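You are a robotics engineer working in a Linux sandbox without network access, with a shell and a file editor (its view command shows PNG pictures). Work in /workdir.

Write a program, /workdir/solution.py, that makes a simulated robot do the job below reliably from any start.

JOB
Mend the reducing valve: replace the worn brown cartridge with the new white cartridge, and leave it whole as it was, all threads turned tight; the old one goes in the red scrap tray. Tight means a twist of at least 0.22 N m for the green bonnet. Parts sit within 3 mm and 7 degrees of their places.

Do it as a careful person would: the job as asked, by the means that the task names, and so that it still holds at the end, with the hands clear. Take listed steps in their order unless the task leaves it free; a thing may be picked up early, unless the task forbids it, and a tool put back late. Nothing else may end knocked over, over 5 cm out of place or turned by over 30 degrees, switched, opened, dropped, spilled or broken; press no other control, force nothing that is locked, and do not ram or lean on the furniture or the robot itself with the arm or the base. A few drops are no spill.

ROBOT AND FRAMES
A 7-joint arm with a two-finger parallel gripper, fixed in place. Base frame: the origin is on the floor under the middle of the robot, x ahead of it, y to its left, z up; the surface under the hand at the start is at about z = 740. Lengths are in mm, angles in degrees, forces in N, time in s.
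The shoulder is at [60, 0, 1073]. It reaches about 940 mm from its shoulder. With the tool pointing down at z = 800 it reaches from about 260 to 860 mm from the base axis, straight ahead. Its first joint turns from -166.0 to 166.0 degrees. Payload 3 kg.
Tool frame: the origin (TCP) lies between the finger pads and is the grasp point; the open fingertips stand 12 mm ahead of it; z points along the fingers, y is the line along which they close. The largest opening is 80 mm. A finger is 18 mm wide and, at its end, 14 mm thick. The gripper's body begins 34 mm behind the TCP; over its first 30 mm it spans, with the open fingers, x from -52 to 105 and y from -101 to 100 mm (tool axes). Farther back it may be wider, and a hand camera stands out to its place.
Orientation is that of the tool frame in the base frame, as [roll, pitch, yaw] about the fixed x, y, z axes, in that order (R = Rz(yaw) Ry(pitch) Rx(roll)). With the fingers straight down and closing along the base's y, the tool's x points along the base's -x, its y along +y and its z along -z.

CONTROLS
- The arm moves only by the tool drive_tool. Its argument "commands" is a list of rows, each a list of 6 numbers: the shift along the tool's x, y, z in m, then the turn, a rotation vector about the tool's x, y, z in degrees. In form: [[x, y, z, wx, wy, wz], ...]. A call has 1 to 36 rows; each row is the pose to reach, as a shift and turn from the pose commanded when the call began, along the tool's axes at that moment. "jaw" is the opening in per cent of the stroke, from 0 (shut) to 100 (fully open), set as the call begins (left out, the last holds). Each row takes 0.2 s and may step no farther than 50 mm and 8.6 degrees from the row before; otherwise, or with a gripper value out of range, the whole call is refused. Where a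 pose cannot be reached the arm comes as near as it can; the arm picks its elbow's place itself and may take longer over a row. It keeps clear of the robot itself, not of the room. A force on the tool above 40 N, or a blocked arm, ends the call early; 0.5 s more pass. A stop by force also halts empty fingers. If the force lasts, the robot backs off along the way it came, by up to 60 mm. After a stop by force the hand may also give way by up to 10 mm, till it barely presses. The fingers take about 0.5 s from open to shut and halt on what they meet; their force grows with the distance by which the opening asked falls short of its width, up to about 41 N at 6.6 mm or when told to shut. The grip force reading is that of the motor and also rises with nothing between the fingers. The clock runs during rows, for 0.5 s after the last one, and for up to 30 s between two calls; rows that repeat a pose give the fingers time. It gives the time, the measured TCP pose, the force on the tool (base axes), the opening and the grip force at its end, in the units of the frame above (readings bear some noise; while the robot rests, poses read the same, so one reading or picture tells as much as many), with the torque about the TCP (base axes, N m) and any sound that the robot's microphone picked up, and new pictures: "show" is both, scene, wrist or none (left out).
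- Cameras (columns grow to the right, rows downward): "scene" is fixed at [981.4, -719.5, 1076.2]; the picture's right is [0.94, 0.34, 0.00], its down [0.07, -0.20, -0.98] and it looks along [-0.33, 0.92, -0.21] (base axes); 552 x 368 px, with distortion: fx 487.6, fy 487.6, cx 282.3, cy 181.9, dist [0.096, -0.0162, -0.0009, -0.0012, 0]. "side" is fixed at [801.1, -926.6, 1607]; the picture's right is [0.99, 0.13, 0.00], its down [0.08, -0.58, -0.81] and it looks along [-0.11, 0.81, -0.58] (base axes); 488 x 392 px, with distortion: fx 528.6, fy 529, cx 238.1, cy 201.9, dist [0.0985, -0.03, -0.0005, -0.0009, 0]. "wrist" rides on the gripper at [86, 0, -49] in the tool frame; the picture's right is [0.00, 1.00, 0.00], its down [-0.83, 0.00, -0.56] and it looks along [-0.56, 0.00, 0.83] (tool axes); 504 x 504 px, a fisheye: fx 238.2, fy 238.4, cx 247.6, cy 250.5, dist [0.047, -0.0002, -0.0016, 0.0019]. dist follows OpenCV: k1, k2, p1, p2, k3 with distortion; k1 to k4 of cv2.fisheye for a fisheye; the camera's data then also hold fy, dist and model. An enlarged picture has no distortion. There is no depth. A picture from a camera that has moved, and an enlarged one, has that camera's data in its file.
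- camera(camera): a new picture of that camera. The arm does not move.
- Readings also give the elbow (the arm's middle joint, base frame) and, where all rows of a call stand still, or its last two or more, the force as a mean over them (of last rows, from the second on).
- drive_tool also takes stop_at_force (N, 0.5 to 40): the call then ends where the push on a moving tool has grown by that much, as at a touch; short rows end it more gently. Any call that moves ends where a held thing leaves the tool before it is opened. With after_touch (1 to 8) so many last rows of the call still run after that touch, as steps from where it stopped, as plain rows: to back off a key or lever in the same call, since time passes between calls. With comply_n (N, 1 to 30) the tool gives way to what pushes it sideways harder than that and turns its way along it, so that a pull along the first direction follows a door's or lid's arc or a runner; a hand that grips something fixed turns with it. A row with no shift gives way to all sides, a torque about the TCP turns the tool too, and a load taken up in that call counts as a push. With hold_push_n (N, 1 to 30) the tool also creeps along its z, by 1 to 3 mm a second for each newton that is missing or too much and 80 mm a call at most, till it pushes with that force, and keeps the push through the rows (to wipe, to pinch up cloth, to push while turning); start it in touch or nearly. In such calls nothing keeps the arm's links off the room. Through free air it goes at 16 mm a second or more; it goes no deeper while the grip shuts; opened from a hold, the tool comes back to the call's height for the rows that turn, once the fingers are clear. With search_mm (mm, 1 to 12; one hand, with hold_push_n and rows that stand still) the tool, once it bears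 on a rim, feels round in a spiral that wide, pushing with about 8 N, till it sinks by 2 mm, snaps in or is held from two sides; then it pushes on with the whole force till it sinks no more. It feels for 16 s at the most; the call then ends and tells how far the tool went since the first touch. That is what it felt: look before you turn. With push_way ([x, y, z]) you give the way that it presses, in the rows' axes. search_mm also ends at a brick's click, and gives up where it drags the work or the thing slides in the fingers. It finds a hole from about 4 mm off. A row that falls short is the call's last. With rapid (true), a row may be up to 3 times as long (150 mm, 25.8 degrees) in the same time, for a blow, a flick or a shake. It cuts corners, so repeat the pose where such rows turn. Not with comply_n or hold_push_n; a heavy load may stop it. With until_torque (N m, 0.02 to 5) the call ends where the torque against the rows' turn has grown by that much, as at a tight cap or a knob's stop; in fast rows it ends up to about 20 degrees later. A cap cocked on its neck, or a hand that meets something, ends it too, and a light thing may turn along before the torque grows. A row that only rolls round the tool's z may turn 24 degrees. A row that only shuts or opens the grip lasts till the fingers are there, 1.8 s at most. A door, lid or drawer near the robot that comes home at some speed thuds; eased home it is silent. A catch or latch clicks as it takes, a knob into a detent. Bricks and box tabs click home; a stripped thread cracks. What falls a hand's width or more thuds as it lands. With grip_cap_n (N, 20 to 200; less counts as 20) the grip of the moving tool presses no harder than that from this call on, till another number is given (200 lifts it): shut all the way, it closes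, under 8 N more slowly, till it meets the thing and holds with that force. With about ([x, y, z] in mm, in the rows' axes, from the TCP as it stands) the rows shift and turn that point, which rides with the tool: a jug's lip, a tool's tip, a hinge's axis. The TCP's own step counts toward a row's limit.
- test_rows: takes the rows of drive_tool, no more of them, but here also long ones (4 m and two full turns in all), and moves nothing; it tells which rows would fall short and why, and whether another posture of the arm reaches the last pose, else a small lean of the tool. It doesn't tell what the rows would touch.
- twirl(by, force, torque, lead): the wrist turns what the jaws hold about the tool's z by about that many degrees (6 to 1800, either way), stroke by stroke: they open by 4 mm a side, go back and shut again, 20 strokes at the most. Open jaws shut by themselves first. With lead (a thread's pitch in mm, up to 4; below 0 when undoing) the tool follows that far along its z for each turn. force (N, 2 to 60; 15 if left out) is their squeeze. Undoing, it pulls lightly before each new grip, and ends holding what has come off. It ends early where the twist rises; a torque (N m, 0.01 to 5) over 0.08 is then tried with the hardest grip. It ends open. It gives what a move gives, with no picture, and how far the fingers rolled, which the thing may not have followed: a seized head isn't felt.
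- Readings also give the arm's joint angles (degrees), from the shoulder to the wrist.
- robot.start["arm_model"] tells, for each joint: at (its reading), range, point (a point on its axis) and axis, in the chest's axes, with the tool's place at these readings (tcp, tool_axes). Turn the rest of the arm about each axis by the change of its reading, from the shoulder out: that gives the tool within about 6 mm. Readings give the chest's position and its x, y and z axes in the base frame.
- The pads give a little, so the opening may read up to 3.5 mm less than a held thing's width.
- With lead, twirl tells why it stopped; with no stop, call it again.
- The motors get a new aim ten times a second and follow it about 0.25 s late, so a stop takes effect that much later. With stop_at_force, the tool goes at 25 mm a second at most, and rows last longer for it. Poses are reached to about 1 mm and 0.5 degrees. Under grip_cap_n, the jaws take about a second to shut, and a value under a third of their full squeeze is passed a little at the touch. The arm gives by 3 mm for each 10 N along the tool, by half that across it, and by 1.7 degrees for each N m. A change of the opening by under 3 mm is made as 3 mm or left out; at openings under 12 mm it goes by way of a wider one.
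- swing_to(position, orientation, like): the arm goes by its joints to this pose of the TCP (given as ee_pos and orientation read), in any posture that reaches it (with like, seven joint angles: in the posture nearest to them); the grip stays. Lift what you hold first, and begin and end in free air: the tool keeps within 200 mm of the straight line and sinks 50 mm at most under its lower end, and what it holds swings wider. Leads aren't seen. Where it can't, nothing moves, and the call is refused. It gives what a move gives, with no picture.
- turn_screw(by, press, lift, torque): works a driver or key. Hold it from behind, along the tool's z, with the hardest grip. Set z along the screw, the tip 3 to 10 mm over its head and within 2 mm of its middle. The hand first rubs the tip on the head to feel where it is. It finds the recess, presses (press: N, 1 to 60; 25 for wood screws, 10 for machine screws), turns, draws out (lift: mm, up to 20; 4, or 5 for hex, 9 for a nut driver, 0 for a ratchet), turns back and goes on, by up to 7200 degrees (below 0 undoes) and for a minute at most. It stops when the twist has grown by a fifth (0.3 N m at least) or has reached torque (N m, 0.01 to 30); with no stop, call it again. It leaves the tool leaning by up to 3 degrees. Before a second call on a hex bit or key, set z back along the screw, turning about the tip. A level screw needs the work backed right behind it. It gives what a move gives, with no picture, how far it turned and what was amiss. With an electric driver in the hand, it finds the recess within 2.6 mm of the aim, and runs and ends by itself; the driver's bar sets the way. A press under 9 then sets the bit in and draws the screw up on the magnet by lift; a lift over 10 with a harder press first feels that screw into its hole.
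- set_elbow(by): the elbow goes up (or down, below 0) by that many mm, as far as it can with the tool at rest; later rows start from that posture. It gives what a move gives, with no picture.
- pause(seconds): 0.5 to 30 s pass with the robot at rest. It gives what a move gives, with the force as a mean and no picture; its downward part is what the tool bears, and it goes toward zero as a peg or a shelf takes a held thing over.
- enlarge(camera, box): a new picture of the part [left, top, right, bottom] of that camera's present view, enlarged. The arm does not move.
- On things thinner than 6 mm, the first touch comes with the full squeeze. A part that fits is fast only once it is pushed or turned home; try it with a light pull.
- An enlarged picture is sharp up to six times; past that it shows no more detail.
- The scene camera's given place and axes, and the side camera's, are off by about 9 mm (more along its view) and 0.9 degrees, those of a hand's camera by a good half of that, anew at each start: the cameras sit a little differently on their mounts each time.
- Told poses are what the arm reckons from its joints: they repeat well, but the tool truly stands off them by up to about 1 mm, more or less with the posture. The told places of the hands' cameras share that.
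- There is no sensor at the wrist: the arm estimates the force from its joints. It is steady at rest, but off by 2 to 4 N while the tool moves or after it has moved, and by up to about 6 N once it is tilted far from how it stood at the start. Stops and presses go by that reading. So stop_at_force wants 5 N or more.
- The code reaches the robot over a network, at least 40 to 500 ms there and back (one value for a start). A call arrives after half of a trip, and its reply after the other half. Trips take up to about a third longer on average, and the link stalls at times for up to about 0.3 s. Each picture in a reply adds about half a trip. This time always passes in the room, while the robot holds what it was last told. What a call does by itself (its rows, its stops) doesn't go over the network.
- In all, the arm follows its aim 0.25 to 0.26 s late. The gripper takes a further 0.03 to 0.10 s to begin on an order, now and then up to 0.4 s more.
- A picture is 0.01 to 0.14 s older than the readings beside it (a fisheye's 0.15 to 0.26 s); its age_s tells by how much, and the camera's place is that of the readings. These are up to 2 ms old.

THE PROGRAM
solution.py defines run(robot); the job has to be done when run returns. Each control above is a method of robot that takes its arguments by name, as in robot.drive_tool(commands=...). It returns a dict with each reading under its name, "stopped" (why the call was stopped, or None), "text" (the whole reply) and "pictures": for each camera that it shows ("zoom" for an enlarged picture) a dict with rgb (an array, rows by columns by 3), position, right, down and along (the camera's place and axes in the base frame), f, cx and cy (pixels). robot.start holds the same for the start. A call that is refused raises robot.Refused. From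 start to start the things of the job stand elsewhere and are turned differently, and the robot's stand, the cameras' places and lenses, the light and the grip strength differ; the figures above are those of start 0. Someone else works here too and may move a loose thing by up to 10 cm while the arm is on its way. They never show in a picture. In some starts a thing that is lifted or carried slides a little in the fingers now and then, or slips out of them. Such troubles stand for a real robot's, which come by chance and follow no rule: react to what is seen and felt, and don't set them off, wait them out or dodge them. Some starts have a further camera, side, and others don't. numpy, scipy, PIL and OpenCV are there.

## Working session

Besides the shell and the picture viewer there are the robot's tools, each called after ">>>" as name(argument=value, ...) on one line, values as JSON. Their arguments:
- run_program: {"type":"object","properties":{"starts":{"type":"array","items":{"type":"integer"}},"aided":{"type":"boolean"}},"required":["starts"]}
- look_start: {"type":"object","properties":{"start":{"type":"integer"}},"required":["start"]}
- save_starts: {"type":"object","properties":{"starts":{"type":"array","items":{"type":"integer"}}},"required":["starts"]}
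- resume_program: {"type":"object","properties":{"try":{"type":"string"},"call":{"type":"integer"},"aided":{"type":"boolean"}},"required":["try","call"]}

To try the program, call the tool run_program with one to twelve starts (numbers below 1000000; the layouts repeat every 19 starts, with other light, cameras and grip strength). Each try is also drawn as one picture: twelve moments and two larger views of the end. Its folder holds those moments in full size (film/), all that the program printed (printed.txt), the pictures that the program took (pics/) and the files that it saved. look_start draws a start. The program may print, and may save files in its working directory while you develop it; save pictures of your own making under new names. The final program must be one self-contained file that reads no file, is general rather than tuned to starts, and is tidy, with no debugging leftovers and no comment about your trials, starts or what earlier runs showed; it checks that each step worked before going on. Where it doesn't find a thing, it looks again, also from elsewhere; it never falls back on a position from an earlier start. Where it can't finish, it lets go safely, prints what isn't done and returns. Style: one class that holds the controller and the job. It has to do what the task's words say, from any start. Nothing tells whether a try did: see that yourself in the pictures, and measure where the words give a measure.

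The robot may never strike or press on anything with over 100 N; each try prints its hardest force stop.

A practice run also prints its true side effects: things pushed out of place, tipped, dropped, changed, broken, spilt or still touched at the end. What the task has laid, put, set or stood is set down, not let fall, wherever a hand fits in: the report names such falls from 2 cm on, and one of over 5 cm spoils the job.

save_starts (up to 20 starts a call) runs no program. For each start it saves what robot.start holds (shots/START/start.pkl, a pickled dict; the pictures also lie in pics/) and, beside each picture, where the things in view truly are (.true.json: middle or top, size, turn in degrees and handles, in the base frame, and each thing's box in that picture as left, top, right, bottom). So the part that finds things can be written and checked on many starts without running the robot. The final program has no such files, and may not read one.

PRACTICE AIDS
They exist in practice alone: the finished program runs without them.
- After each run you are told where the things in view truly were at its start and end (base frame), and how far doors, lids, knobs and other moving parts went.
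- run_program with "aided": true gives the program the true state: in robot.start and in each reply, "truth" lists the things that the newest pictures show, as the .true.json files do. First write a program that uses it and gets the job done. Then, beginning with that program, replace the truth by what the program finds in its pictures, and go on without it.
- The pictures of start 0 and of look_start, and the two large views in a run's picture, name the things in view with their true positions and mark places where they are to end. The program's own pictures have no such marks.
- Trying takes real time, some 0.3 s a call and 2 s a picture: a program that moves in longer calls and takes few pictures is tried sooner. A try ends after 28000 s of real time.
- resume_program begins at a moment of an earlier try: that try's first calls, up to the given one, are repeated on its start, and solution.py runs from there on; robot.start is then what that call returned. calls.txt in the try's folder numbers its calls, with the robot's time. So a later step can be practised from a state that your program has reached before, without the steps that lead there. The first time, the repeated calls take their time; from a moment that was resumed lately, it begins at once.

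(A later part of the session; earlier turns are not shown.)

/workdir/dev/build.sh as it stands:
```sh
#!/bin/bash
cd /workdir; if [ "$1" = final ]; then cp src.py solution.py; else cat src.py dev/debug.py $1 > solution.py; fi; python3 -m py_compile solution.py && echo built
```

>>> run_program(starts=[122,120,123,124,126,128], aided=true)

```text
start 122: the program ran to its end; ended at 947 s after 433 calls; force stops 0; side effects: none; picture: runs/042_start122/film.png
truly, at the start (base frame, mm): reducing valve body middle [644.0, 222.0, 788.0], turned -52.0 degrees; white cartridge middle [741.0, 330.0, 775.0], turned -82.0 degrees; yellow scale ring middle [644.0, 222.0, 898.0], turned -52.0 degrees; green bonnet middle [644.0, 222.0, 864.0], turned -52.0 degrees; red setting knob middle [644.0, 222.0, 913.0], turned -52.0 degrees; red scrap tray top [514.0, 448.0, 753.0], turned -47.0 degrees
truly, at the end (base frame, mm): reducing valve body middle [644.0, 222.0, 788.0], turned -52.0 degrees; white cartridge middle [645.0, 222.0, 829.0], turned -88.0 degrees; yellow scale ring middle [645.0, 222.0, 898.0], turned -112.0 degrees; green bonnet middle [644.0, 222.0, 864.0], turned -115.0 degrees; red setting knob middle [644.0, 222.0, 913.0], turned -52.0 degrees; worn brown cartridge middle [513.0, 449.0, 779.0], turned -28.0 degrees; red scrap tray top [514.0, 448.0, 753.0], turned -47.0 degrees; grey kitting board middle [767.0, 315.0, 744.0], turned -47.0 degrees; red scrap tray middle [514.0, 448.0, 764.0], turned -47.0 degrees; leaflet middle [747.0, 570.0, 882.0], turned -47.0 degrees
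Setback: the bonnet is not at its place.
Done: the new cartridge is in, the valve is whole and tight, and the worn one is in the tray.

start 120: the program ran to its end; ended at 1312 s after 568 calls; force stops 0; side effects: none; picture: runs/042_start120/film.png
truly, at the start (base frame, mm): reducing valve body middle [644.0, 431.0, 788.0], turned -31.0 degrees; white cartridge middle [742.0, 253.0, 775.0], turned 8.0 degrees; yellow scale ring middle [644.0, 431.0, 898.0], turned -31.0 degrees; green bonnet middle [644.0, 431.0, 864.0], turned -31.0 degrees; red setting knob middle [644.0, 431.0, 913.0], turned -31.0 degrees; red scrap tray top [447.0, 537.0, 753.0], turned -42.0 degrees; red scrap tray middle [447.0, 537.0, 764.0], turned -42.0 degrees
truly, at the end (base frame, mm): reducing valve body middle [644.0, 431.0, 788.0], turned -31.0 degrees; white cartridge middle [645.0, 431.0, 829.0], turned 24.0 degrees; yellow scale ring middle [645.0, 431.0, 898.0], turned -1.0 degrees; green bonnet middle [644.0, 431.0, 864.0], turned 165.0 degrees; red setting knob middle [644.0, 431.0, 913.0], turned -46.0 degrees; worn brown cartridge middle [448.0, 538.0, 779.0], turned -11.0 degrees; red scrap tray top [447.0, 537.0, 753.0], turned -42.0 degrees; grey kitting board middle [710.0, 425.0, 744.0], turned -42.0 degrees; leaflet middle [670.0, 677.0, 882.0], turned -42.0 degrees; red scrap tray middle [447.0, 537.0, 764.0], turned -42.0 degrees
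Setback: the bonnet slipped.
Setback: the bonnet is not at its place.
Setback: something is in the way of the hand.
Done: the new cartridge is in, the valve is whole and tight, and the worn one is in the tray.

start 123: the program ran to its end; ended at 1015 s after 465 calls; force stops 0; side effects: none; picture: runs/042_start123/film.png
truly, at the start (base frame, mm): reducing valve body middle [565.0, 172.0, 788.0], turned -43.0 degrees; white cartridge middle [779.0, 56.0, 775.0], turned -141.0 degrees; yellow scale ring middle [565.0, 172.0, 898.0], turned -43.0 degrees; green bonnet middle [565.0, 172.0, 864.0], turned -43.0 degrees; red setting knob middle [565.0, 172.0, 913.0], turned -43.0 degrees; red scrap tray top [435.0, 411.0, 753.0], turned -48.0 degrees
truly, at the end (base frame, mm): reducing valve body middle [565.0, 172.0, 788.0], turned -43.0 degrees; white cartridge middle [566.0, 172.0, 829.0], turned -127.0 degrees; yellow scale ring middle [565.0, 172.0, 898.0], turned -55.0 degrees; green bonnet middle [565.0, 172.0, 864.0], turned -120.0 degrees; red setting knob middle [565.0, 172.0, 913.0], turned -118.0 degrees; worn brown cartridge middle [435.0, 414.0, 779.0], turned -14.0 degrees; red scrap tray top [435.0, 411.0, 753.0], turned -48.0 degrees; grey kitting board middle [687.0, 275.0, 744.0], turned -48.0 degrees; red scrap tray middle [435.0, 411.0, 764.0], turned -48.0 degrees; leaflet middle [670.0, 530.0, 882.0], turned -48.0 degrees
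Setback: the bonnet is not at its place.
Setback: the scale ring is not at its place.
Done: the new cartridge is in, the valve is whole and tight, and the worn one is in the tray.

start 124: the program ran to its end; ended at 969 s after 451 calls; force stops 0; side effects: none; picture: runs/042_start124/film.png
truly, at the start (base frame, mm): reducing valve body middle [669.0, 294.0, 788.0], turned -36.0 degrees; white cartridge middle [785.0, 55.0, 775.0], turned 0.0 degrees; yellow scale ring middle [669.0, 294.0, 898.0], turned -36.0 degrees; green bonnet middle [669.0, 294.0, 864.0], turned -36.0 degrees; red setting knob middle [669.0, 294.0, 913.0], turned -36.0 degrees; red scrap tray top [443.0, 500.0, 753.0], turned -45.0 degrees; red scrap tray middle [443.0, 500.0, 764.0], turned -45.0 degrees
truly, at the end (base frame, mm): reducing valve body middle [669.0, 294.0, 788.0], turned -36.0 degrees; white cartridge middle [670.0, 294.0, 829.0], turned 56.0 degrees; yellow scale ring middle [669.0, 295.0, 898.0], turned -64.0 degrees; green bonnet middle [669.0, 294.0, 864.0], turned -113.0 degrees; red setting knob middle [669.0, 294.0, 913.0], turned -39.0 degrees; worn brown cartridge middle [443.0, 500.0, 779.0], turned -9.0 degrees; red scrap tray top [443.0, 500.0, 753.0], turned -45.0 degrees; grey kitting board middle [702.0, 377.0, 744.0], turned -45.0 degrees; leaflet middle [671.0, 631.0, 882.0], turned -45.0 degrees; red scrap tray middle [443.0, 500.0, 764.0], turned -45.0 degrees
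Setback: the new cartridge slipped.
Setback: the bonnet is not at its place.
Done: the new cartridge is in, the valve is whole and tight, and the worn one is in the tray.

start 126: the program ran to its end; ended at 900 s after 436 calls; force stops 0; side effects: none; picture: runs/042_start126/film.png
truly, at the start (base frame, mm): reducing valve body middle [702.0, 194.0, 788.0], turned -75.0 degrees; white cartridge middle [803.0, -10.0, 775.0], turned 9.0 degrees; yellow scale ring middle [702.0, 194.0, 898.0], turned -75.0 degrees; green bonnet middle [702.0, 194.0, 864.0], turned -75.0 degrees; red setting knob middle [702.0, 194.0, 913.0], turned -75.0 degrees; red scrap tray top [474.0, 404.0, 753.0], turned -44.0 degrees; red scrap tray middle [474.0, 404.0, 764.0], turned -44.0 degrees; leaflet middle [701.0, 538.0, 882.0], turned -44.0 degrees
truly, at the end (base frame, mm): reducing valve body middle [702.0, 194.0, 788.0], turned -75.0 degrees; white cartridge middle [703.0, 195.0, 829.0], turned 26.0 degrees; yellow scale ring middle [702.0, 194.0, 898.0], turned -74.0 degrees; green bonnet middle [702.0, 194.0, 864.0], turned -166.0 degrees; red setting knob middle [702.0, 194.0, 913.0], turned -75.0 degrees; worn brown cartridge middle [474.0, 405.0, 779.0], turned -47.0 degrees; red scrap tray top [474.0, 404.0, 753.0], turned -44.0 degrees; grey kitting board middle [735.0, 285.0, 744.0], turned -44.0 degrees; leaflet middle [701.0, 538.0, 882.0], turned -44.0 degrees; red scrap tray middle [474.0, 404.0, 764.0], turned -44.0 degrees
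Setback: the bonnet is not at its place.
Done: the new cartridge is in, the valve is whole and tight, and the worn one is in the tray.

start 128: the program ran to its end; ended at 1237 s after 513 calls; force stops 0; side effects: rv bonnet on the floor; picture: runs/042_start128/film.png
truly, at the start (base frame, mm): reducing valve body middle [629.0, 142.0, 788.0], turned -41.0 degrees; white cartridge middle [836.0, 93.0, 775.0], turned -22.0 degrees; yellow scale ring middle [629.0, 142.0, 898.0], turned -41.0 degrees; green bonnet middle [629.0, 142.0, 864.0], turned -41.0 degrees; red setting knob middle [629.0, 142.0, 913.0], turned -41.0 degrees; red scrap tray top [470.0, 362.0, 753.0], turned -47.0 degrees; red scrap tray middle [470.0, 362.0, 764.0], turned -47.0 degrees
truly, at the end (base frame, mm): reducing valve body middle [629.0, 142.0, 788.0], turned -41.0 degrees; white cartridge middle [630.0, 142.0, 829.0], turned -15.0 degrees; blue slip ring middle [630.0, 141.0, 835.0], turned 11.0 degrees; steel spring middle [630.0, 141.0, 853.0], turned -43.0 degrees; brass spring cup middle [630.0, 141.0, 875.0], turned 64.0 degrees; yellow scale ring middle [637.0, 300.0, 753.0], turned -74.0 degrees; green bonnet middle [648.0, 163.0, 26.0], turned -25.0 degrees; red setting knob middle [775.0, 187.0, 759.0], turned -11.0 degrees; worn brown cartridge middle [472.0, 365.0, 779.0], turned -14.0 degrees; red scrap tray top [470.0, 362.0, 753.0], turned -47.0 degrees; red scrap tray middle [470.0, 362.0, 764.0], turned -47.0 degrees; grey kitting board middle [724.0, 232.0, 744.0], turned -47.0 degrees; leaflet middle [702.0, 486.0, 882.0], turned -47.0 degrees
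Setback: the spring cup slipped.
Setback: the bonnet is not at its place.
Setback: something is in the way of the hand.
Setback: something is in the way of the hand.
Setback: the bonnet slipped.
Not done, as the bonnet was not found. Not yet in place: bonnet, scale ring, setting knob.
```

```bash
cd /workdir; grep -n "SHIFT\|TAKE_STOCK\|!! in\|sightings" runs/042_start1*/log.txt | cut -c9-200 | grep -v "sightings new" | head -70
```

```text
_start120/log.txt:54: 98  228 !! in set_down RuntimeError the bonnet slipped
_start120/log.txt:55: 98  228 !! in park RuntimeError the bonnet slipped
_start120/log.txt:60:111  262  sightings bonnet [440.  410.  789.9] [705.  362.5 789.9] [550.  455.  789.9] true [426. 428. 733.] tilt 98
_start120/log.txt:120:215  532 SHIFT to [341.3 494.5] (np.float64(85.08505623782526), np.float64(105.36967612615332))
_start120/log.txt:150:278  674 !! in pick RuntimeError the bonnet is not at its place
_start120/log.txt:155:291  710  sightings bonnet [340.  472.5 789.9] [305.  532.5 789.9] [705.  362.5 789.9] [550.  455.  789.9] true [341. 494. 749.] tilt 0
_start120/log.txt:193:351  844 SHIFT to [730.3 180. ] (np.float64(29.64083724112431), np.float64(60.031886932122546))
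_start120/log.txt:201:364  878 !! in pick RuntimeError something is in the way of the hand
_start120/log.txt:202:364  878 TAKE_STOCK
_start120/log.txt:204:371  892  sightings bonnet [725.  180.  789.9] [705.  362.5 789.9] [550.  455.  789.9] true [729. 179. 749.] tilt 0
_start122/log.txt:89:158  360 SHIFT to [402.6 424.4] (np.float64(87.39957424014995), np.float64(96.08711925085939))
_start122/log.txt:125:232  517 !! in pick RuntimeError the bonnet is not at its place
_start122/log.txt:130:245  552  sightings bonnet [400.  410.  789.9] [725.  165.  789.9] [567.5 280.  789.9] [665.  130.  814.9] true [402. 425. 749.] tilt 0
_start122/log.txt:163:297  659 SHIFT no place
_start123/log.txt:89:155  349 SHIFT to [328.7 383.6] (np.float64(72.90221427436973), np.float64(99.99406627034426))
_start123/log.txt:119:216  481 SHIFT no place
_start123/log.txt:152:262  572 !! in pick RuntimeError the bonnet is not at its place
_start123/log.txt:157:275  608  sightings bonnet [330. 365. 790.] [642.5 100.  790. ] [500. 240. 790.] [315.  432.5 790. ] true [328. 383. 749.] tilt 0
_start123/log.txt:225:377  829 !! in pick RuntimeError the scale ring is not at its place
_start123/log.txt:230:392  862  sightings scale [640.  380.  754.5] [617.5 342.5 754.5] [607.5 295.  809.5] [617.5 185.  754.5] true [633. 368. 749.] tilt 0
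_start124/log.txt:89:159  355 SHIFT to [338.6 462.3] (np.float64(434.3830268060369), np.float64(103.93056579869885))
_start124/log.txt:110:198  439 !! in pick RuntimeError the new cartridge slipped
_start124/log.txt:132:238  524 !! in pick RuntimeError the bonnet is not at its place
_start124/log.txt:137:251  559  sightings bonnet [337.5 450.  789.9] [332.5 520.  789.9] [580.  330.  789.9] [727.5 220.  789.9] true [339. 463. 749.] tilt 0
_start124/log.txt:170:302  664 SHIFT no place
_start126/log.txt:89:161  337 SHIFT to [366.  381.1] (np.float64(432.77600228815936), np.float64(96.24196744193787))
_start126/log.txt:117:222  463 SHIFT no place
_start126/log.txt:150:269  554 !! in pick RuntimeError the bonnet is not at its place
_start126/log.txt:155:282  586  sightings bonnet [367.5 365.  790. ] [655. 275. 790.] [702.5 100.  790. ] [352.5 432.5 790. ] true [366. 381. 749.] tilt 0
_start128/log.txt:64:115  267 !! in set_down RuntimeError the spring cup slipped
_start128/log.txt:65:115  267 !! in park RuntimeError the spring cup slipped
_start128/log.txt:92:158  355 !! in pick RuntimeError the bonnet is not at its place
_start128/log.txt:127:223  495 SHIFT to [738.2 -93. ] (np.float64(24.46717542246371), np.float64(37.19395309148053))
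_start128/log.txt:135:236  528 !! in pick RuntimeError something is in the way of the hand
_start128/log.txt:136:236  528 TAKE_STOCK
_start128/log.txt:138:243  544  sightings bonnet [727.5 -90.  790.2] [705.   65.  790.2] [662.5 120.  845.2] [ 770.  -145.   790.2] true [737. -93. 749.] tilt 0
_start128/log.txt:186:319  715 SHIFT to [685.6 -37.5] (np.float64(26.301593291727663), np.float64(41.572248186790844))
_start128/log.txt:194:332  746 !! in pick RuntimeError something is in the way of the hand
_start128/log.txt:195:332  746 TAKE_STOCK
_start128/log.txt:197:339  762  sightings bonnet [677.5 -37.5 790.2] [632.5  15.  845.2] [710.   67.5 790.2] [657.5 112.5 845.2] true [685. -38. 749.] tilt 0
_start128/log.txt:246:408  918 !! in seat RuntimeError the bonnet slipped
_start128/log.txt:251:421  955  sightings bonnet [697.5  60.  790.2] [567.5 210.  790.2] true [648. 163. -14.] tilt 98
_start128/log.txt:259:446 1032  sightings bonnet [697.5  77.5 790.2] [555.  247.5 845.2] [575.  180.  845.2] true [648. 163. -14.] tilt 98
_start128/log.txt:269:479 1132  sightings bonnet [690.   62.5 790.2] [522.5 132.5 845.2] [630.   27.5 845.2] [517.5 202.5 815.2] true [648. 163. -14.] tilt 98
_start128/log.txt:280:509 1222 !! in find LookupError the bonnet was not found
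```

```bash
cd /workdir && awk '/SHIFT/{n++} n>=2' runs/042_start128/log.txt | cut -c1-250 | sed -n '/in the way/,$p' | head -90
```

```text
332  746 !! in pick RuntimeError something is in the way of the hand
332  746 TAKE_STOCK
332  746 SURVEY
339  762  sightings bonnet [677.5 -37.5 790.2] [632.5  15.  845.2] [710.   67.5 790.2] [657.5 112.5 845.2] true [685. -38. 749.] tilt 0
339  762 FIND bonnet
339  762 EXAMINE bonnet [677.5 -37.5 790.2]
345  776  pose bonnet at [677.5 -37.5 790.2] -> [685.5 -37.1 749.6] slope 0 head 144 score 0.54 true [685. -38. 749.] tilt 0 ERR [0.5 0.9 0.5] cpu 8.9
345  776 FIND spring
345  776 EXAMINE spring [630.4 142.1 852.8]
351  794  pose spring at [630.4 142.1 852.8] -> [631.1 140.7 834.1] slope 1 head 90 score 0.75 true [630. 141. 835.] tilt 0 ERR [ 1.1 -0.  -1.1] cpu 0.6
351  794 MEASURE_VALVE
351  794  locate body 3 [630.4 142.  748.8] shift [ 0.  -0.1 -0.5] score 0.55 true [629. 142. 749.] tilt 0 ERR [ 1.4 -0.  -0.2]
351  794 SECURE spring
351  794 PICK cup
354  804  locate cup 1 [751.2  -0.1 749.3] shift [ 0.5 -0.2  0. ] score 0.70 true [750.   0. 749.] tilt 0 ERR [ 1.2 -0.1  0.3]
354  804  take cup [751.2  -0.1 765.2] rating 6.1 room 12.0 yaw -15 lean -20 w 31.8 open 52 sq 1 pr 1
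360  818  grip cup True 31.5 44.2 F [-0.4, -0.7, 1.6] off [-0.2 -0.6 -0.3] q [-7.5, 62.6, 9.8, 63.9, -3.9, 73.5, 15.7]
360  818   holds [-5.4  0.  14.6] [ 0.3  0.  -0.9] lean -20 False
361  820 PARK
361  820 SET_DOWN [825.   62.5 749.3] 154.7 -20.0
364  835    drive {'stop_at_force': 7.0} 22 [824.8, 62.7, 764.8] [-179.8, -19.8, -25.6] F [-2.1, -0.3, 1.9] M [0.21, -0.12, 0.13] gap 31.5 44.4 in row 13: the force on the tool changed by as much as was asked; t []
368  840  locate cup 1 [826.7  62.9 749.3] shift [1.7 0.4 0. ] score 0.77 true [826.  62. 749.] tilt 0 ERR [0.7 0.9 0.3]
368  840 FIND spring
368  840 EXAMINE spring [630.4 142.  852.8]
374  851  pose spring at [630.4 142.  852.8] -> [630.7 141.8 834.2] slope 1 head -90 score 0.75 true [630. 141. 835.] tilt 0 ERR [ 0.7  0.5 -1. ] cpu 0.5
374  851 MEASURE_VALVE
374  851  locate body 3 [630.3 142.  748.9] shift [-0.1 -0.  -0.4] score 0.56 true [629. 142. 749.] tilt 0 ERR [ 1.3 -0.  -0.1]
374  851 SECURE spring
374  851 PICK cup
377  861  locate cup 1 [826.7  62.6 749.3] shift [ 0.  -0.3  0. ] score 0.73 true [826.  62. 749.] tilt 0 ERR [0.7 0.6 0.3]
377  861  take cup [826.7  62.6 762.8] rating 12.0 room 12.0 yaw 50 lean 0 w 31.8 open 52 sq 1 pr 1
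383  871  grip cup True 31.9 43.9 F [-0.6, 0.2, 0.3] off [ 0.1 -0.1 -0. ] q [-8.4, 68.1, 22.0, 59.7, -24.8, 56.3, -34.9]
383  871   holds [ 0.   0.  13.5] [ 0.  0. -1.] lean 0 True
384  873 SEAT cup
386  877  locate body 1 [630.4 141.8 749.3] shift [ 0.1 -0.1  0. ] score 0.55 true [629. 142. 749.] tilt 0 ERR [ 1.4 -0.2  0.3]
387  877  hold cup [ 0.   0.  13.5] -> [ 0.   0.  13.5] score 0.39 gap 31.9 true [630. 141. 885.] tilt 0 ERR [1.4 0.1 0.7]
390  884    drive {'stop_at_force': 7} 12 [630.7, 141.2, 878.7] [-179.8, 0.1, -120.9] F [0.1, -1.5, 1.6] M [0.13, -0.05, -0.02] gap 31.9 43.6 in row 11: the force on the tool changed by as much as was asked; t []
391  885 FIND cup
391  885 EXAMINE cup [630.7 141.2 875.4]
397  896  pose cup at [630.7 141.2 875.4] -> [630.8 141.  865.4] slope 0 head 124 score 0.79 true [630. 141. 865.] tilt 0 ERR [0.8 0.  0.4] cpu 0.4
397  896 MEASURE_VALVE
397  896  locate body 3 [630.2 142.1 749.1] shift [-0.   0.1 -0.2] score 0.55 true [629. 142. 749.] tilt 0 ERR [1.2 0.1 0.1]
397  896 SECURE cup
397  896 PICK bonnet
399  902  locate bonnet 1 [685.6 -37.1 749.3] shift [ 0.1 -0.   0. ] score 0.57 true [685. -38. 749.] tilt 0 ERR [0.6 0.9 0.3]
399  902  take bonnet [685.6 -37.1 823.3] rating 12.0 room 12.0 yaw 42 lean 0 w 43.0 open 63 sq 1 pr 1
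404  911  grip bonnet True 43.1 43.9 F [0.1, -1.0, 0.6] off [-0.2 -0.1 -0.4] q [-20.4, 35.3, 17.5, 109.5, -16.3, 37.4, -34.4]
404  911   holds [-0.2 -0.  73.6] [ 0.  0. -1.] lean 0 True
405  913 SEAT bonnet
406  916    drive {} 17 [650.1, 76.8, 975.5] [-179.8, 0.1, -127.4] F [-0.4, -1.9, -0.3] M [0.29, -0.07, -0.05] gap 0.0 33.1 in row 12: the held thing left the tool; the commanded pose is now  ['heard: thud']
406  916 LET_GO
407  917    drive {'jaw': 76.375} 1 [650.1, 77.0, 975.4] [-179.9, 0.2, -127.4] F [-0.6, -1.4, -0.3] M [0.27, -0.09, -0.01] gap 61.0 0.0  ['heard: thud, thud']
408  918 !! in seat RuntimeError the bonnet slipped
408  918 FIND bonnet
408  918 EXAMINE bonnet [650.1  76.8 798.3]
414  930  pose bonnet at [650.1  76.8 798.3] -> [658.2  71.4 832.8] slope 179 head -116 score 0.08 true [648. 163. -14.] tilt 98 ERR [  9.7 -92.6 748.7] cpu 9.3
414  930 SURVEY
421  955  sightings bonnet [697.5  60.  790.2] [567.5 210.  790.2] true [648. 163. -14.] tilt 98
421  955 EXAMINE bonnet [697.5  60.  790.2]
427  968  pose bonnet at [697.5  60.  790.2] -> [729.3  61.1 782.3] slope 85 head 142 score 0.15 true [648. 163. -14.] tilt 98 ERR [ 43.  -71.6 767.3] cpu 9.1
427  968 EXAMINE bonnet [567.5 210.  790.2]
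433  988  pose bonnet at [567.5 210.  790.2] -> [559.6 207.  737.7] slope 1 head 108 score 0.11 true [648. 163. -14.] tilt 98 ERR [-88.5  44.4 751.4] cpu 9.2
433  988 EXAMINE bonnet [630.2 142.1 864.3]
439 1008  pose bonnet at [630.2 142.1 864.3] -> [619.6 140.2 863.8] slope 8 head 7 score 0.11 true [648. 163. -14.] tilt 98 ERR [-21.8 -22.  873.8] cpu 9.1
439 1008 SURVEY
446 1032  sightings bonnet [697.5  77.5 790.2] [555.  247.5 845.2] [575.  180.  845.2] true [648. 163. -14.] tilt 98
446 1032 EXAMINE bonnet [697.5  77.5 790.2]
452 1048  pose bonnet at [697.5  77.5 790.2] -> [729.   60.4 807.1] slope 95 head 142 score 0.11 true [648. 163. -14.] tilt 98 ERR [ 42.4 -72.7 789.8] cpu 9.7
452 1048 EXAMINE bonnet [555.  247.5 845.2]
458 1068  pose bonnet at [555.  247.5 845.2] -> [503.5 281.1 819.6] slope 92 head -50 score 0.09 true [648. 163. -14.] tilt 98 ERR [-113.4   80.3  803.8] cpu 9.5
458 1068 EXAMINE bonnet [630.2 142.1 864.3]
464 1087  pose bonnet at [630.2 142.1 864.3] -> [624.7 147.7 864.5] slope 6 head -35 score 0.11 true [648. 163. -14.] tilt 98 ERR [-19.3 -18.1 875.6] cpu 9.4
464 1087 EXAMINE bonnet [575.  180.  845.2]
470 1105  pose bonnet at [575.  180.  845.2] -> [620.2 157.4 821. ] slope 75 head 145 score 0.11 true [648. 163. -14.] tilt 98 ERR [-66.9  21.3 806.8] cpu 9.3
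470 1105 SURVEY
479 1132  sightings bonnet [690.   62.5 790.2] [522.5 132.5 845.2] [630.   27.5 845.2] [517.5 202.5 815.2] true [648. 163. -14.] tilt 98
479 1132 EXAMINE bonnet [690.   62.5 790.2]
485 1147  pose bonnet at [690.   62.5 790.2] -> [728.8  59.1 783.3] slope 89 head 141 score 0.14 true [648. 163. -14.] tilt 98 ERR [ 42.7 -73.1 768.2] cpu 9.2
485 1147 EXAMINE bonnet [522.5 132.5 845.2]
491 1166  pose bonnet at [522.5 132.5 845.2] -> [571.8 167.2 828.5] slope 90 head -128 score 0.10 true [648. 163. -14.] tilt 98 ERR [-106.5  -34.2  813.4] cpu 8.8
491 1166 EXAMINE bonnet [630.2 142.1 864.3]
497 1184  pose bonnet at [630.2 142.1 864.3] -> [618.1 145.8 864.7] slope 7 head 39 score 0.11 true [648. 163. -14.] tilt 98 ERR [-25.6 -13.7 875.3] cpu 8.6
497 1184 EXAMINE bonnet [630.   27.5 845.2]
503 1203  pose bonnet at [630.   27.5 845.2] -> [616.1  12.5 864.3] slope 120 head 45 score 0.17 true [648. 163. -14.] tilt 98 ERR [  -1.7 -120.7  820.7] cpu 9.0
503 1203 EXAMINE bonnet [517.5 202.5 815.2]
509 1222  pose bonnet at [517.5 202.5 815.2] -> [514.  249.8 847.9] slope 125 head -46 score 0.16 true [648. 163. -14.] tilt 98 ERR [-106.4   58.   799.3] cpu 9.0
509 1222 !! in find LookupError the bonnet was not found
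513 1236 worn true [472. 365. 753.] tilt 0
513 1236 new true [630. 142. 803.] tilt 0
513 1236 slip true [630. 141. 830.] tilt 0
```

```bash
cd /workdir && cp src.py dev/src_v2k.py && dev/build.sh final && cmp src.py solution.py && awk 'length>120' solution.py; python3 -m pyflakes solution.py 2>&1 | head; grep -n "#" solution.py | cut -c1-150; grep -n "open(\|truth\|pickle\|imwrite\|print(" solution.py
```

```text
built
python3.13: No module named pyflakes
16:# seat: height of the foot over the board when fitted; entry: height over the seat from which it is
17:# guided; waist: height over its foot at which it is best gripped (on the bonnet, its solid cap and not the
18:# seam under that, in which a pad can catch); fit: how it holds.
41:WOBBLY = ('spring', 'cup')  # these have play on the valve
42:FLANGE = 27.0               # height of the cartridge's flange over its foot
43:PITCH, THREAD = 2.0, 8.0    # the bonnet's thread: advance per turn, and length
44:TWIST, FIRM = 0.3, 0.5      # N m: the mean of several readings, or a single one, that is safely over 0.22
45:# The valve's plate, pipes, clamps and gauge as posts (along, across, radius, top).
49:# colour: (hue, hue tolerance, least saturation)
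52:# Points on the hand's hull in tool axes: its body, the box on its back, the camera, and the wrist.
58:LEAFLET = 420.0             # its width
59:LOOKOUTS = ((530, (45, 20, -5)), (680, (0, 22, 44)), (450, (65, 35, 5, -25)))   # distance and azimuths
61:BOARD_TOP = 749.0           # nominal; corrected by touch
63:REACH = 780.0               # from the shoulder's axis, with the fingers straight down
65:PLAY = 18.0                 # by which the fingers open beyond a part
66:SLIDE = 16.0                # by which a part can slide down in the fingers and still be held
67:BERTH = 125.0               # within which a tall part can keep the hand from a low one
68:SURE = 0.46                 # share of a part's edges that has to show for it to count as found
69:CELL = 2.5                  # of the maps of the board
111:    # ---- geometry
174:    # ---- room for the hand
267:    # ---- motion
350:        if abs(yaw - self.yaw) > (8 if lean or self.lean else slow_turn):  # the rest of it is a quick, upright roll
415:    # ---- pictures
511:    # ---- fitting round parts to pictures
697:    # ---- the layout
888:    # ---- finding parts
961:        aside, slope = (4, 9) if part.fit == 'push' else (2.8, 5)  # the cartridge is levelled as it is pressed home
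972:    # ---- handling parts
987:        # Square jaws centre the part and turn its axis into their plane.
1068:            if gap > best[0] and abs(slope) > 25:   # left lying, it has to be taken again from the side of its top
1091:            if room > best[0] and not self.hold.proper:  # it has to be taken again, with upright fingers
1103:        room, self.room = self.room, self.room * (self.apart(self.grid, best[1]) > 40)  # shunned if it fails
1179:        # The thread and the snap draw their parts in hard, so those are let go just short of them.
1182:            if abs(self.reading['finger_gap'] - self.opening) > 2:  # it has turned in the fingers
1229:    # ---- the job
1239:        unsure = self.shaken and top and top.name in WOBBLY  # it has to be seen again before it is covered
1271:                print(f'Setback: {setback}.')
1285:            print(f'The hand could not be lifted clear: {failure}.')
1291:            print('Done: the new cartridge is in, the valve is whole and tight, and the worn one is in the tray.')
1294:            print(f'Not done, as {failure}. Not yet in place: {", ".join(left)}.')
```

>>> run_program(starts=[129,130,131,132,133,134,135,136,137,138,139,140])

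```text
start 129: the program ran to its end; ended at 868 s after 393 calls; force stops 0; side effects: none; picture: runs/043_start129/film.png
truly, at the start (base frame, mm): reducing valve body middle [633.0, 269.0, 788.0], turned -77.0 degrees; white cartridge middle [717.0, 26.0, 775.0], turned 51.0 degrees; yellow scale ring middle [633.0, 269.0, 898.0], turned -77.0 degrees; green bonnet middle [633.0, 269.0, 864.0], turned -77.0 degrees; red setting knob middle [633.0, 269.0, 913.0], turned -77.0 degrees; red scrap tray top [456.0, 418.0, 753.0], turned -44.0 degrees; red scrap tray middle [456.0, 418.0, 764.0], turned -44.0 degrees; leaflet middle [682.0, 552.0, 882.0], turned -44.0 degrees
truly, at the end (base frame, mm): reducing valve body middle [633.0, 269.0, 788.0], turned -77.0 degrees; white cartridge middle [633.0, 269.0, 829.0], turned 74.0 degrees; yellow scale ring middle [633.0, 269.0, 898.0], turned -77.0 degrees; green bonnet middle [633.0, 269.0, 864.0], turned -154.0 degrees; red setting knob middle [633.0, 269.0, 913.0], turned 133.0 degrees; worn brown cartridge middle [456.0, 421.0, 779.0], turned -56.0 degrees; red scrap tray top [456.0, 418.0, 753.0], turned -44.0 degrees; grey kitting board middle [716.0, 299.0, 744.0], turned -44.0 degrees; leaflet middle [683.0, 552.0, 882.0], turned -44.0 degrees; red scrap tray middle [456.0, 418.0, 764.0], turned -44.0 degrees
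Done: the new cartridge is in, the valve is whole and tight, and the worn one is in the tray.

start 130: the program ran to its end; ended at 809 s after 333 calls; force stops 0; side effects: none; picture: runs/043_start130/film.png
truly, at the start (base frame, mm): reducing valve body middle [667.0, 210.0, 788.0], turned -77.0 degrees; white cartridge middle [858.0, -72.0, 775.0], turned 75.0 degrees; yellow scale ring middle [667.0, 210.0, 898.0], turned -77.0 degrees; green bonnet middle [667.0, 210.0, 864.0], turned -77.0 degrees; red setting knob middle [667.0, 210.0, 913.0], turned -77.0 degrees; red scrap tray top [536.0, 390.0, 753.0], turned -48.0 degrees
truly, at the end (base frame, mm): reducing valve body middle [667.0, 210.0, 788.0], turned -77.0 degrees; white cartridge middle [857.0, -71.0, 775.0], turned 85.0 degrees; blue slip ring middle [826.0, 38.0, 754.0], turned -63.0 degrees; steel spring middle [562.0, 174.0, 767.0], turned -108.0 degrees; brass spring cup middle [738.0, 38.0, 759.0], turned -33.0 degrees; yellow scale ring middle [524.0, 238.0, 753.0], turned -174.0 degrees; green bonnet middle [812.0, 137.0, 798.0], turned -160.0 degrees; red setting knob middle [800.0, 213.0, 759.0], turned 55.0 degrees; worn brown cartridge middle [536.0, 393.0, 779.0], turned -55.0 degrees; red scrap tray top [536.0, 390.0, 753.0], turned -48.0 degrees; leaflet middle [770.0, 509.0, 882.0], turned -48.0 degrees; grey kitting board middle [787.0, 254.0, 744.0], turned -48.0 degrees; red scrap tray middle [536.0, 390.0, 764.0], turned -48.0 degrees
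Setback: the new cartridge slipped.
Setback: the new cartridge slipped.
Not done, as the new cartridge was not found. Not yet in place: new cartridge, slip ring, spring, spring cup, bonnet, scale ring, setting knob.

start 131: the program ran to its end; ended at 939 s after 411 calls; force stops 0; side effects: none; picture: runs/043_start131/film.png
truly, at the start (base frame, mm): reducing valve body middle [682.0, 154.0, 788.0], turned -36.0 degrees; white cartridge middle [830.0, 205.0, 775.0], turned 154.0 degrees; yellow scale ring middle [682.0, 154.0, 898.0], turned -36.0 degrees; green bonnet middle [682.0, 154.0, 864.0], turned -36.0 degrees; red setting knob middle [682.0, 154.0, 913.0], turned -36.0 degrees; red scrap tray top [532.0, 389.0, 753.0], turned -41.0 degrees
truly, at the end (base frame, mm): reducing valve body middle [682.0, 154.0, 788.0], turned -36.0 degrees; white cartridge middle [683.0, 154.0, 829.0], turned 137.0 degrees; yellow scale ring middle [682.0, 154.0, 898.0], turned -36.0 degrees; green bonnet middle [682.0, 154.0, 864.0], turned -109.0 degrees; red setting knob middle [682.0, 154.0, 913.0], turned -36.0 degrees; worn brown cartridge middle [532.0, 390.0, 779.0], turned -10.0 degrees; red scrap tray top [532.0, 389.0, 753.0], turned -41.0 degrees; grey kitting board middle [797.0, 281.0, 744.0], turned -41.0 degrees; red scrap tray middle [532.0, 389.0, 764.0], turned -41.0 degrees; leaflet middle [753.0, 533.0, 882.0], turned -41.0 degrees
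Done: the new cartridge is in, the valve is whole and tight, and the worn one is in the tray.

start 132: the program ran to its end; ended at 926 s after 399 calls; force stops 0; side effects: none; picture: runs/043_start132/film.png
truly, at the start (base frame, mm): reducing valve body middle [658.0, 261.0, 788.0], turned -47.0 degrees; white cartridge middle [730.0, 55.0, 775.0], turned -173.0 degrees; yellow scale ring middle [658.0, 261.0, 898.0], turned -47.0 degrees; green bonnet middle [658.0, 261.0, 864.0], turned -47.0 degrees; red setting knob middle [658.0, 261.0, 913.0], turned -47.0 degrees; red scrap tray top [446.0, 481.0, 753.0], turned -49.0 degrees; red scrap tray middle [446.0, 481.0, 764.0], turned -49.0 degrees
truly, at the end (base frame, mm): reducing valve body middle [658.0, 261.0, 788.0], turned -47.0 degrees; white cartridge middle [658.0, 262.0, 829.0], turned -155.0 degrees; yellow scale ring middle [658.0, 262.0, 898.0], turned -34.0 degrees; green bonnet middle [658.0, 261.0, 864.0], turned -124.0 degrees; red setting knob middle [658.0, 261.0, 913.0], turned -47.0 degrees; worn brown cartridge middle [445.0, 481.0, 779.0], turned -20.0 degrees; red scrap tray top [446.0, 481.0, 753.0], turned -49.0 degrees; grey kitting board middle [694.0, 338.0, 744.0], turned -49.0 degrees; leaflet middle [684.0, 593.0, 882.0], turned -49.0 degrees; red scrap tray middle [446.0, 481.0, 764.0], turned -49.0 degrees
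Done: the new cartridge is in, the valve is whole and tight, and the worn one is in the tray.

start 133: the program ran to its end; ended at 961 s after 420 calls; force stops 1, the hardest at 40 N; side effects: none; picture: runs/043_start133/film.png
truly, at the start (base frame, mm): reducing valve body middle [762.0, 157.0, 788.0], turned -39.0 degrees; white cartridge middle [910.0, -138.0, 775.0], turned -7.0 degrees; yellow scale ring middle [762.0, 157.0, 898.0], turned -39.0 degrees; green bonnet middle [762.0, 157.0, 864.0], turned -39.0 degrees; red setting knob middle [762.0, 157.0, 913.0], turned -39.0 degrees; red scrap tray top [547.0, 301.0, 753.0], turned -45.0 degrees; red scrap tray middle [547.0, 301.0, 764.0], turned -45.0 degrees
truly, at the end (base frame, mm): reducing valve body middle [762.0, 156.0, 788.0], turned -39.0 degrees; white cartridge middle [763.0, 157.0, 829.0], turned -60.0 degrees; yellow scale ring middle [762.0, 157.0, 898.0], turned -39.0 degrees; green bonnet middle [762.0, 156.0, 864.0], turned -107.0 degrees; red setting knob middle [762.0, 156.0, 913.0], turned -38.0 degrees; worn brown cartridge middle [549.0, 302.0, 779.0], turned -20.0 degrees; red scrap tray top [547.0, 301.0, 753.0], turned -45.0 degrees; grey kitting board middle [806.0, 179.0, 744.0], turned -45.0 degrees; leaflet middle [776.0, 432.0, 882.0], turned -45.0 degrees; red scrap tray middle [547.0, 301.0, 764.0], turned -45.0 degrees
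Done: the new cartridge is in, the valve is whole and tight, and the worn one is in the tray.

start 134: the program ran to its end; ended at 940 s after 392 calls; force stops 0; side effects: none; picture: runs/043_start134/film.png
truly, at the start (base frame, mm): reducing valve body middle [755.0, 218.0, 788.0], turned -78.0 degrees; white cartridge middle [812.0, 2.0, 775.0], turned -155.0 degrees; yellow scale ring middle [755.0, 218.0, 898.0], turned -78.0 degrees; green bonnet middle [755.0, 218.0, 864.0], turned -78.0 degrees; red setting knob middle [755.0, 218.0, 913.0], turned -78.0 degrees; red scrap tray top [553.0, 427.0, 753.0], turned -45.0 degrees
truly, at the end (base frame, mm): reducing valve body middle [755.0, 218.0, 788.0], turned -78.0 degrees; white cartridge middle [755.0, 218.0, 829.0], turned -137.0 degrees; yellow scale ring middle [755.0, 218.0, 898.0], turned -151.0 degrees; green bonnet middle [755.0, 218.0, 864.0], turned -153.0 degrees; red setting knob middle [755.0, 218.0, 913.0], turned -78.0 degrees; worn brown cartridge middle [552.0, 428.0, 779.0], turned -53.0 degrees; red scrap tray top [553.0, 427.0, 753.0], turned -45.0 degrees; grey kitting board middle [811.0, 302.0, 744.0], turned -45.0 degrees; leaflet middle [782.0, 556.0, 882.0], turned -45.0 degrees; red scrap tray middle [553.0, 427.0, 764.0], turned -45.0 degrees
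Done: the new cartridge is in, the valve is whole and tight, and the worn one is in the tray.

start 135: the program ran to its end; ended at 885 s after 429 calls; force stops 0; side effects: none; picture: runs/043_start135/film.png
truly, at the start (base frame, mm): reducing valve body middle [657.0, 166.0, 788.0], turned -63.0 degrees; white cartridge middle [900.0, -25.0, 775.0], turned -78.0 degrees; yellow scale ring middle [657.0, 166.0, 898.0], turned -63.0 degrees; green bonnet middle [657.0, 166.0, 864.0], turned -63.0 degrees; red setting knob middle [657.0, 166.0, 913.0], turned -63.0 degrees; red scrap tray top [505.0, 376.0, 753.0], turned -47.0 degrees
truly, at the end (base frame, mm): reducing valve body middle [657.0, 166.0, 788.0], turned -63.0 degrees; white cartridge middle [658.0, 166.0, 829.0], turned -61.0 degrees; yellow scale ring middle [658.0, 166.0, 898.0], turned -63.0 degrees; green bonnet middle [657.0, 166.0, 864.0], turned -138.0 degrees; red setting knob middle [657.0, 166.0, 913.0], turned -63.0 degrees; worn brown cartridge middle [507.0, 378.0, 779.0], turned -38.0 degrees; red scrap tray top [505.0, 376.0, 753.0], turned -47.0 degrees; grey kitting board middle [759.0, 245.0, 744.0], turned -47.0 degrees; red scrap tray middle [505.0, 376.0, 764.0], turned -47.0 degrees; leaflet middle [738.0, 499.0, 882.0], turned -47.0 degrees
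Done: the new cartridge is in, the valve is whole and tight, and the worn one is in the tray.

start 136: the program ran to its end; ended at 815 s after 394 calls; force stops 0; side effects: none; picture: runs/043_start136/film.png
truly, at the start (base frame, mm): reducing valve body middle [585.0, 192.0, 788.0], turned -32.0 degrees; white cartridge middle [730.0, -27.0, 775.0], turned -2.0 degrees; yellow scale ring middle [585.0, 192.0, 898.0], turned -32.0 degrees; green bonnet middle [585.0, 192.0, 864.0], turned -32.0 degrees; red setting knob middle [585.0, 192.0, 913.0], turned -32.0 degrees; red scrap tray top [440.0, 388.0, 753.0], turned -47.0 degrees; red scrap tray middle [440.0, 388.0, 764.0], turned -47.0 degrees
truly, at the end (base frame, mm): reducing valve body middle [585.0, 192.0, 788.0], turned -32.0 degrees; white cartridge middle [586.0, 192.0, 829.0], turned 20.0 degrees; yellow scale ring middle [585.0, 192.0, 898.0], turned -48.0 degrees; green bonnet middle [585.0, 192.0, 864.0], turned -167.0 degrees; red setting knob middle [585.0, 192.0, 913.0], turned -48.0 degrees; worn brown cartridge middle [442.0, 391.0, 779.0], turned -10.0 degrees; red scrap tray top [440.0, 388.0, 753.0], turned -47.0 degrees; grey kitting board middle [694.0, 255.0, 744.0], turned -47.0 degrees; red scrap tray middle [440.0, 388.0, 764.0], turned -47.0 degrees; leaflet middle [673.0, 510.0, 882.0], turned -47.0 degrees
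Done: the new cartridge is in, the valve is whole and tight, and the worn one is in the tray.

start 137: the program ran to its end; ended at 1759 s after 698 calls; force stops 0; side effects: none; picture: runs/043_start137/film.png
truly, at the start (base frame, mm): reducing valve body middle [526.0, 252.0, 788.0], turned -57.0 degrees; white cartridge middle [733.0, 40.0, 775.0], turned 176.0 degrees; yellow scale ring middle [526.0, 252.0, 898.0], turned -57.0 degrees; green bonnet middle [526.0, 252.0, 864.0], turned -57.0 degrees; red setting knob middle [526.0, 252.0, 913.0], turned -57.0 degrees; red scrap tray top [390.0, 468.0, 753.0], turned -46.0 degrees; red scrap tray middle [390.0, 468.0, 764.0], turned -46.0 degrees; leaflet middle [621.0, 594.0, 882.0], turned -46.0 degrees
truly, at the end (base frame, mm): reducing valve body middle [526.0, 252.0, 788.0], turned -57.0 degrees; white cartridge middle [526.0, 252.0, 829.0], turned -156.0 degrees; yellow scale ring middle [526.0, 252.0, 898.0], turned -62.0 degrees; green bonnet middle [526.0, 252.0, 864.0], turned -125.0 degrees; red setting knob middle [526.0, 252.0, 913.0], turned 122.0 degrees; worn brown cartridge middle [391.0, 469.0, 779.0], turned -31.0 degrees; red scrap tray top [390.0, 468.0, 753.0], turned -46.0 degrees; grey kitting board middle [646.0, 340.0, 744.0], turned -46.0 degrees; red scrap tray middle [390.0, 468.0, 764.0], turned -46.0 degrees; leaflet middle [621.0, 594.0, 882.0], turned -46.0 degrees
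Setback: the setting knob slipped.
Setback: the fingers missed the setting knob.
Setback: the fingers missed the setting knob.
Setback: the fingers missed the setting knob.
Setback: the fingers missed the setting knob.
Setback: the fingers missed the setting knob.
Setback: the fingers missed the setting knob.
Setback: the fingers missed the setting knob.
Setback: the setting knob slipped.
Setback: the fingers missed the setting knob.
Setback: the fingers missed the setting knob.
Done: the new cartridge is in, the valve is whole and tight, and the worn one is in the tray.

start 138: the program ran to its end; ended at 868 s after 429 calls; force stops 0; side effects: none; picture: runs/043_start138/film.png
truly, at the start (base frame, mm): reducing valve body middle [734.0, 241.0, 788.0], turned -52.0 degrees; white cartridge middle [915.0, 82.0, 775.0], turned -20.0 degrees; yellow scale ring middle [734.0, 241.0, 898.0], turned -52.0 degrees; green bonnet middle [734.0, 241.0, 864.0], turned -52.0 degrees; red setting knob middle [734.0, 241.0, 913.0], turned -52.0 degrees; red scrap tray top [585.0, 425.0, 753.0], turned -46.0 degrees
truly, at the end (base frame, mm): reducing valve body middle [734.0, 241.0, 788.0], turned -52.0 degrees; white cartridge middle [735.0, 242.0, 829.0], turned 23.0 degrees; yellow scale ring middle [734.0, 242.0, 898.0], turned -68.0 degrees; green bonnet middle [734.0, 241.0, 864.0], turned -129.0 degrees; red setting knob middle [734.0, 241.0, 913.0], turned -173.0 degrees; worn brown cartridge middle [585.0, 427.0, 779.0], turned -33.0 degrees; red scrap tray top [585.0, 425.0, 753.0], turned -46.0 degrees; grey kitting board middle [840.0, 295.0, 744.0], turned -46.0 degrees; red scrap tray middle [585.0, 425.0, 764.0], turned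 -46.0 degrees; leaflet middle [817.0, 549.0, 882.0], turned -46.0 degrees
Done: the new cartridge is in, the valve is whole and tight, and the worn one is in the tray.

start 139: the program ran to its end; ended at 1731 s after 725 calls; force stops 1, the hardest at 40 N; side effects: none; picture: runs/043_start139/film.png
truly, at the start (base frame, mm): reducing valve body middle [644.0, 431.0, 788.0], turned -31.0 degrees; white cartridge middle [742.0, 253.0, 775.0], turned 8.0 degrees; yellow scale ring middle [644.0, 431.0, 898.0], turned -31.0 degrees; green bonnet middle [644.0, 431.0, 864.0], turned -31.0 degrees; red setting knob middle [644.0, 431.0, 913.0], turned -31.0 degrees; red scrap tray top [447.0, 537.0, 753.0], turned -42.0 degrees; red scrap tray middle [447.0, 537.0, 764.0], turned -42.0 degrees
truly, at the end (base frame, mm): reducing valve body middle [644.0, 431.0, 788.0], turned -31.0 degrees; white cartridge middle [644.0, 431.0, 829.0], turned 24.0 degrees; blue slip ring middle [644.0, 431.0, 835.0], turned -29.0 degrees; steel spring middle [644.0, 431.0, 853.0], turned -1.0 degrees; brass spring cup middle [696.0, 495.0, 760.0], turned 99.0 degrees; yellow scale ring middle [626.0, 288.0, 753.0], turned -10.0 degrees; green bonnet middle [474.0, 376.0, 798.0], turned -40.0 degrees; red setting knob middle [551.0, 338.0, 759.0], turned -78.0 degrees; worn brown cartridge middle [447.0, 538.0, 779.0], turned -10.0 degrees; red scrap tray top [447.0, 537.0, 753.0], turned -42.0 degrees; leaflet middle [670.0, 677.0, 882.0], turned -42.0 degrees; grey kitting board middle [710.0, 425.0, 744.0], turned -42.0 degrees; red scrap tray middle [447.0, 537.0, 764.0], turned -42.0 degrees
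Setback: the spring is not at its place.
Setback: the fingers missed the spring cup.
Setback: the fingers missed the spring cup.
Setback: the fingers missed the spring cup.
Setback: the fingers missed the spring cup.
Setback: the fingers missed the spring cup.
Setback: the fingers missed the spring cup.
Setback: the fingers missed the spring cup.
Setback: the fingers missed the spring cup.
Setback: the fingers missed the spring cup.
Setback: the fingers missed the spring cup.
Setback: the fingers missed the spring cup.
Setback: the fingers missed the spring cup.
Setback: the fingers missed the spring cup.
Setback: the fingers missed the spring cup.
Not done, as the fingers missed the spring cup. Not yet in place: spring cup, bonnet, scale ring, setting knob.

start 140: the program ran to its end; ended at 855 s after 412 calls; force stops 1, the hardest at 40 N; side effects: none; picture: runs/043_start140/film.png
truly, at the start (base frame, mm): reducing valve body middle [712.0, 197.0, 788.0], turned -43.0 degrees; white cartridge middle [857.0, 54.0, 775.0], turned 141.0 degrees; yellow scale ring middle [712.0, 197.0, 898.0], turned -43.0 degrees; green bonnet middle [712.0, 197.0, 864.0], turned -43.0 degrees; red setting knob middle [712.0, 197.0, 913.0], turned -43.0 degrees; red scrap tray top [549.0, 344.0, 753.0], turned -42.0 degrees
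truly, at the end (base frame, mm): reducing valve body middle [712.0, 198.0, 788.0], turned -43.0 degrees; white cartridge middle [712.0, 198.0, 829.0], turned 138.0 degrees; yellow scale ring middle [712.0, 198.0, 898.0], turned -13.0 degrees; green bonnet middle [712.0, 198.0, 864.0], turned -118.0 degrees; red setting knob middle [712.0, 198.0, 913.0], turned -42.0 degrees; worn brown cartridge middle [550.0, 348.0, 779.0], turned -25.0 degrees; red scrap tray top [549.0, 344.0, 753.0], turned -42.0 degrees; grey kitting board middle [813.0, 234.0, 744.0], turned -42.0 degrees; leaflet middle [770.0, 486.0, 882.0], turned -42.0 degrees; red scrap tray middle [549.0, 344.0, 764.0], turned -42.0 degrees
Done: the new cartridge is in, the valve is whole and tight, and the worn one is in the tray.
```

```bash
cd /workdir; dev/build.sh; ls runs/043_start130/pics | grep png | tail -42 | tr '\n' ' '; echo; ls runs/043_start139/pics | grep png | sed -n 60,100p | tr '\n' ' '
```

```text
built
278_zoom.png 280_zoom.png 284_zoom.png 286_zoom.png 289_zoom.png 293_wrist.png 296_wrist.png 298_wrist.png 301_zoom.png 303_zoom.png 305_zoom.png 309_zoom.png 311_zoom.png 314_zoom.png 316_zoom.png 318_zoom.png 320_zoom.png 324_zoom.png 326_zoom.png 328_zoom.png 330_zoom.png 333_zoom.png 336_zoom.png 340_wrist.png 342_wrist.png 344_wrist.png 346_wrist.png 349_zoom.png 351_zoom.png 354_zoom.png 357_zoom.png 359_zoom.png 361_zoom.png 363_zoom.png 365_zoom.png 367_zoom.png 370_zoom.png 373_zoom.png 375_zoom.png 377_zoom.png 379_zoom.png 381_zoom.png 
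335_zoom.png 342_zoom.png 344_zoom.png 346_zoom.png 360_zoom.png 363_zoom.png 365_zoom.png 367_zoom.png 370_wrist.png 372_wrist.png 374_wrist.png 376_zoom.png 379_zoom.png 381_zoom.png 383_zoom.png 395_wrist.png 397_wrist.png 399_wrist.png 401_zoom.png 404_zoom.png 406_zoom.png 409_zoom.png 411_zoom.png 413_zoom.png 415_zoom.png 427_wrist.png 429_wrist.png 431_wrist.png 433_zoom.png 436_zoom.png 438_zoom.png 440_zoom.png 442_zoom.png 444_zoom.png 447_zoom.png 458_wrist.png 460_wrist.png 462_wrist.png 465_zoom.png 468_zoom.png 470_zoom.png 
```

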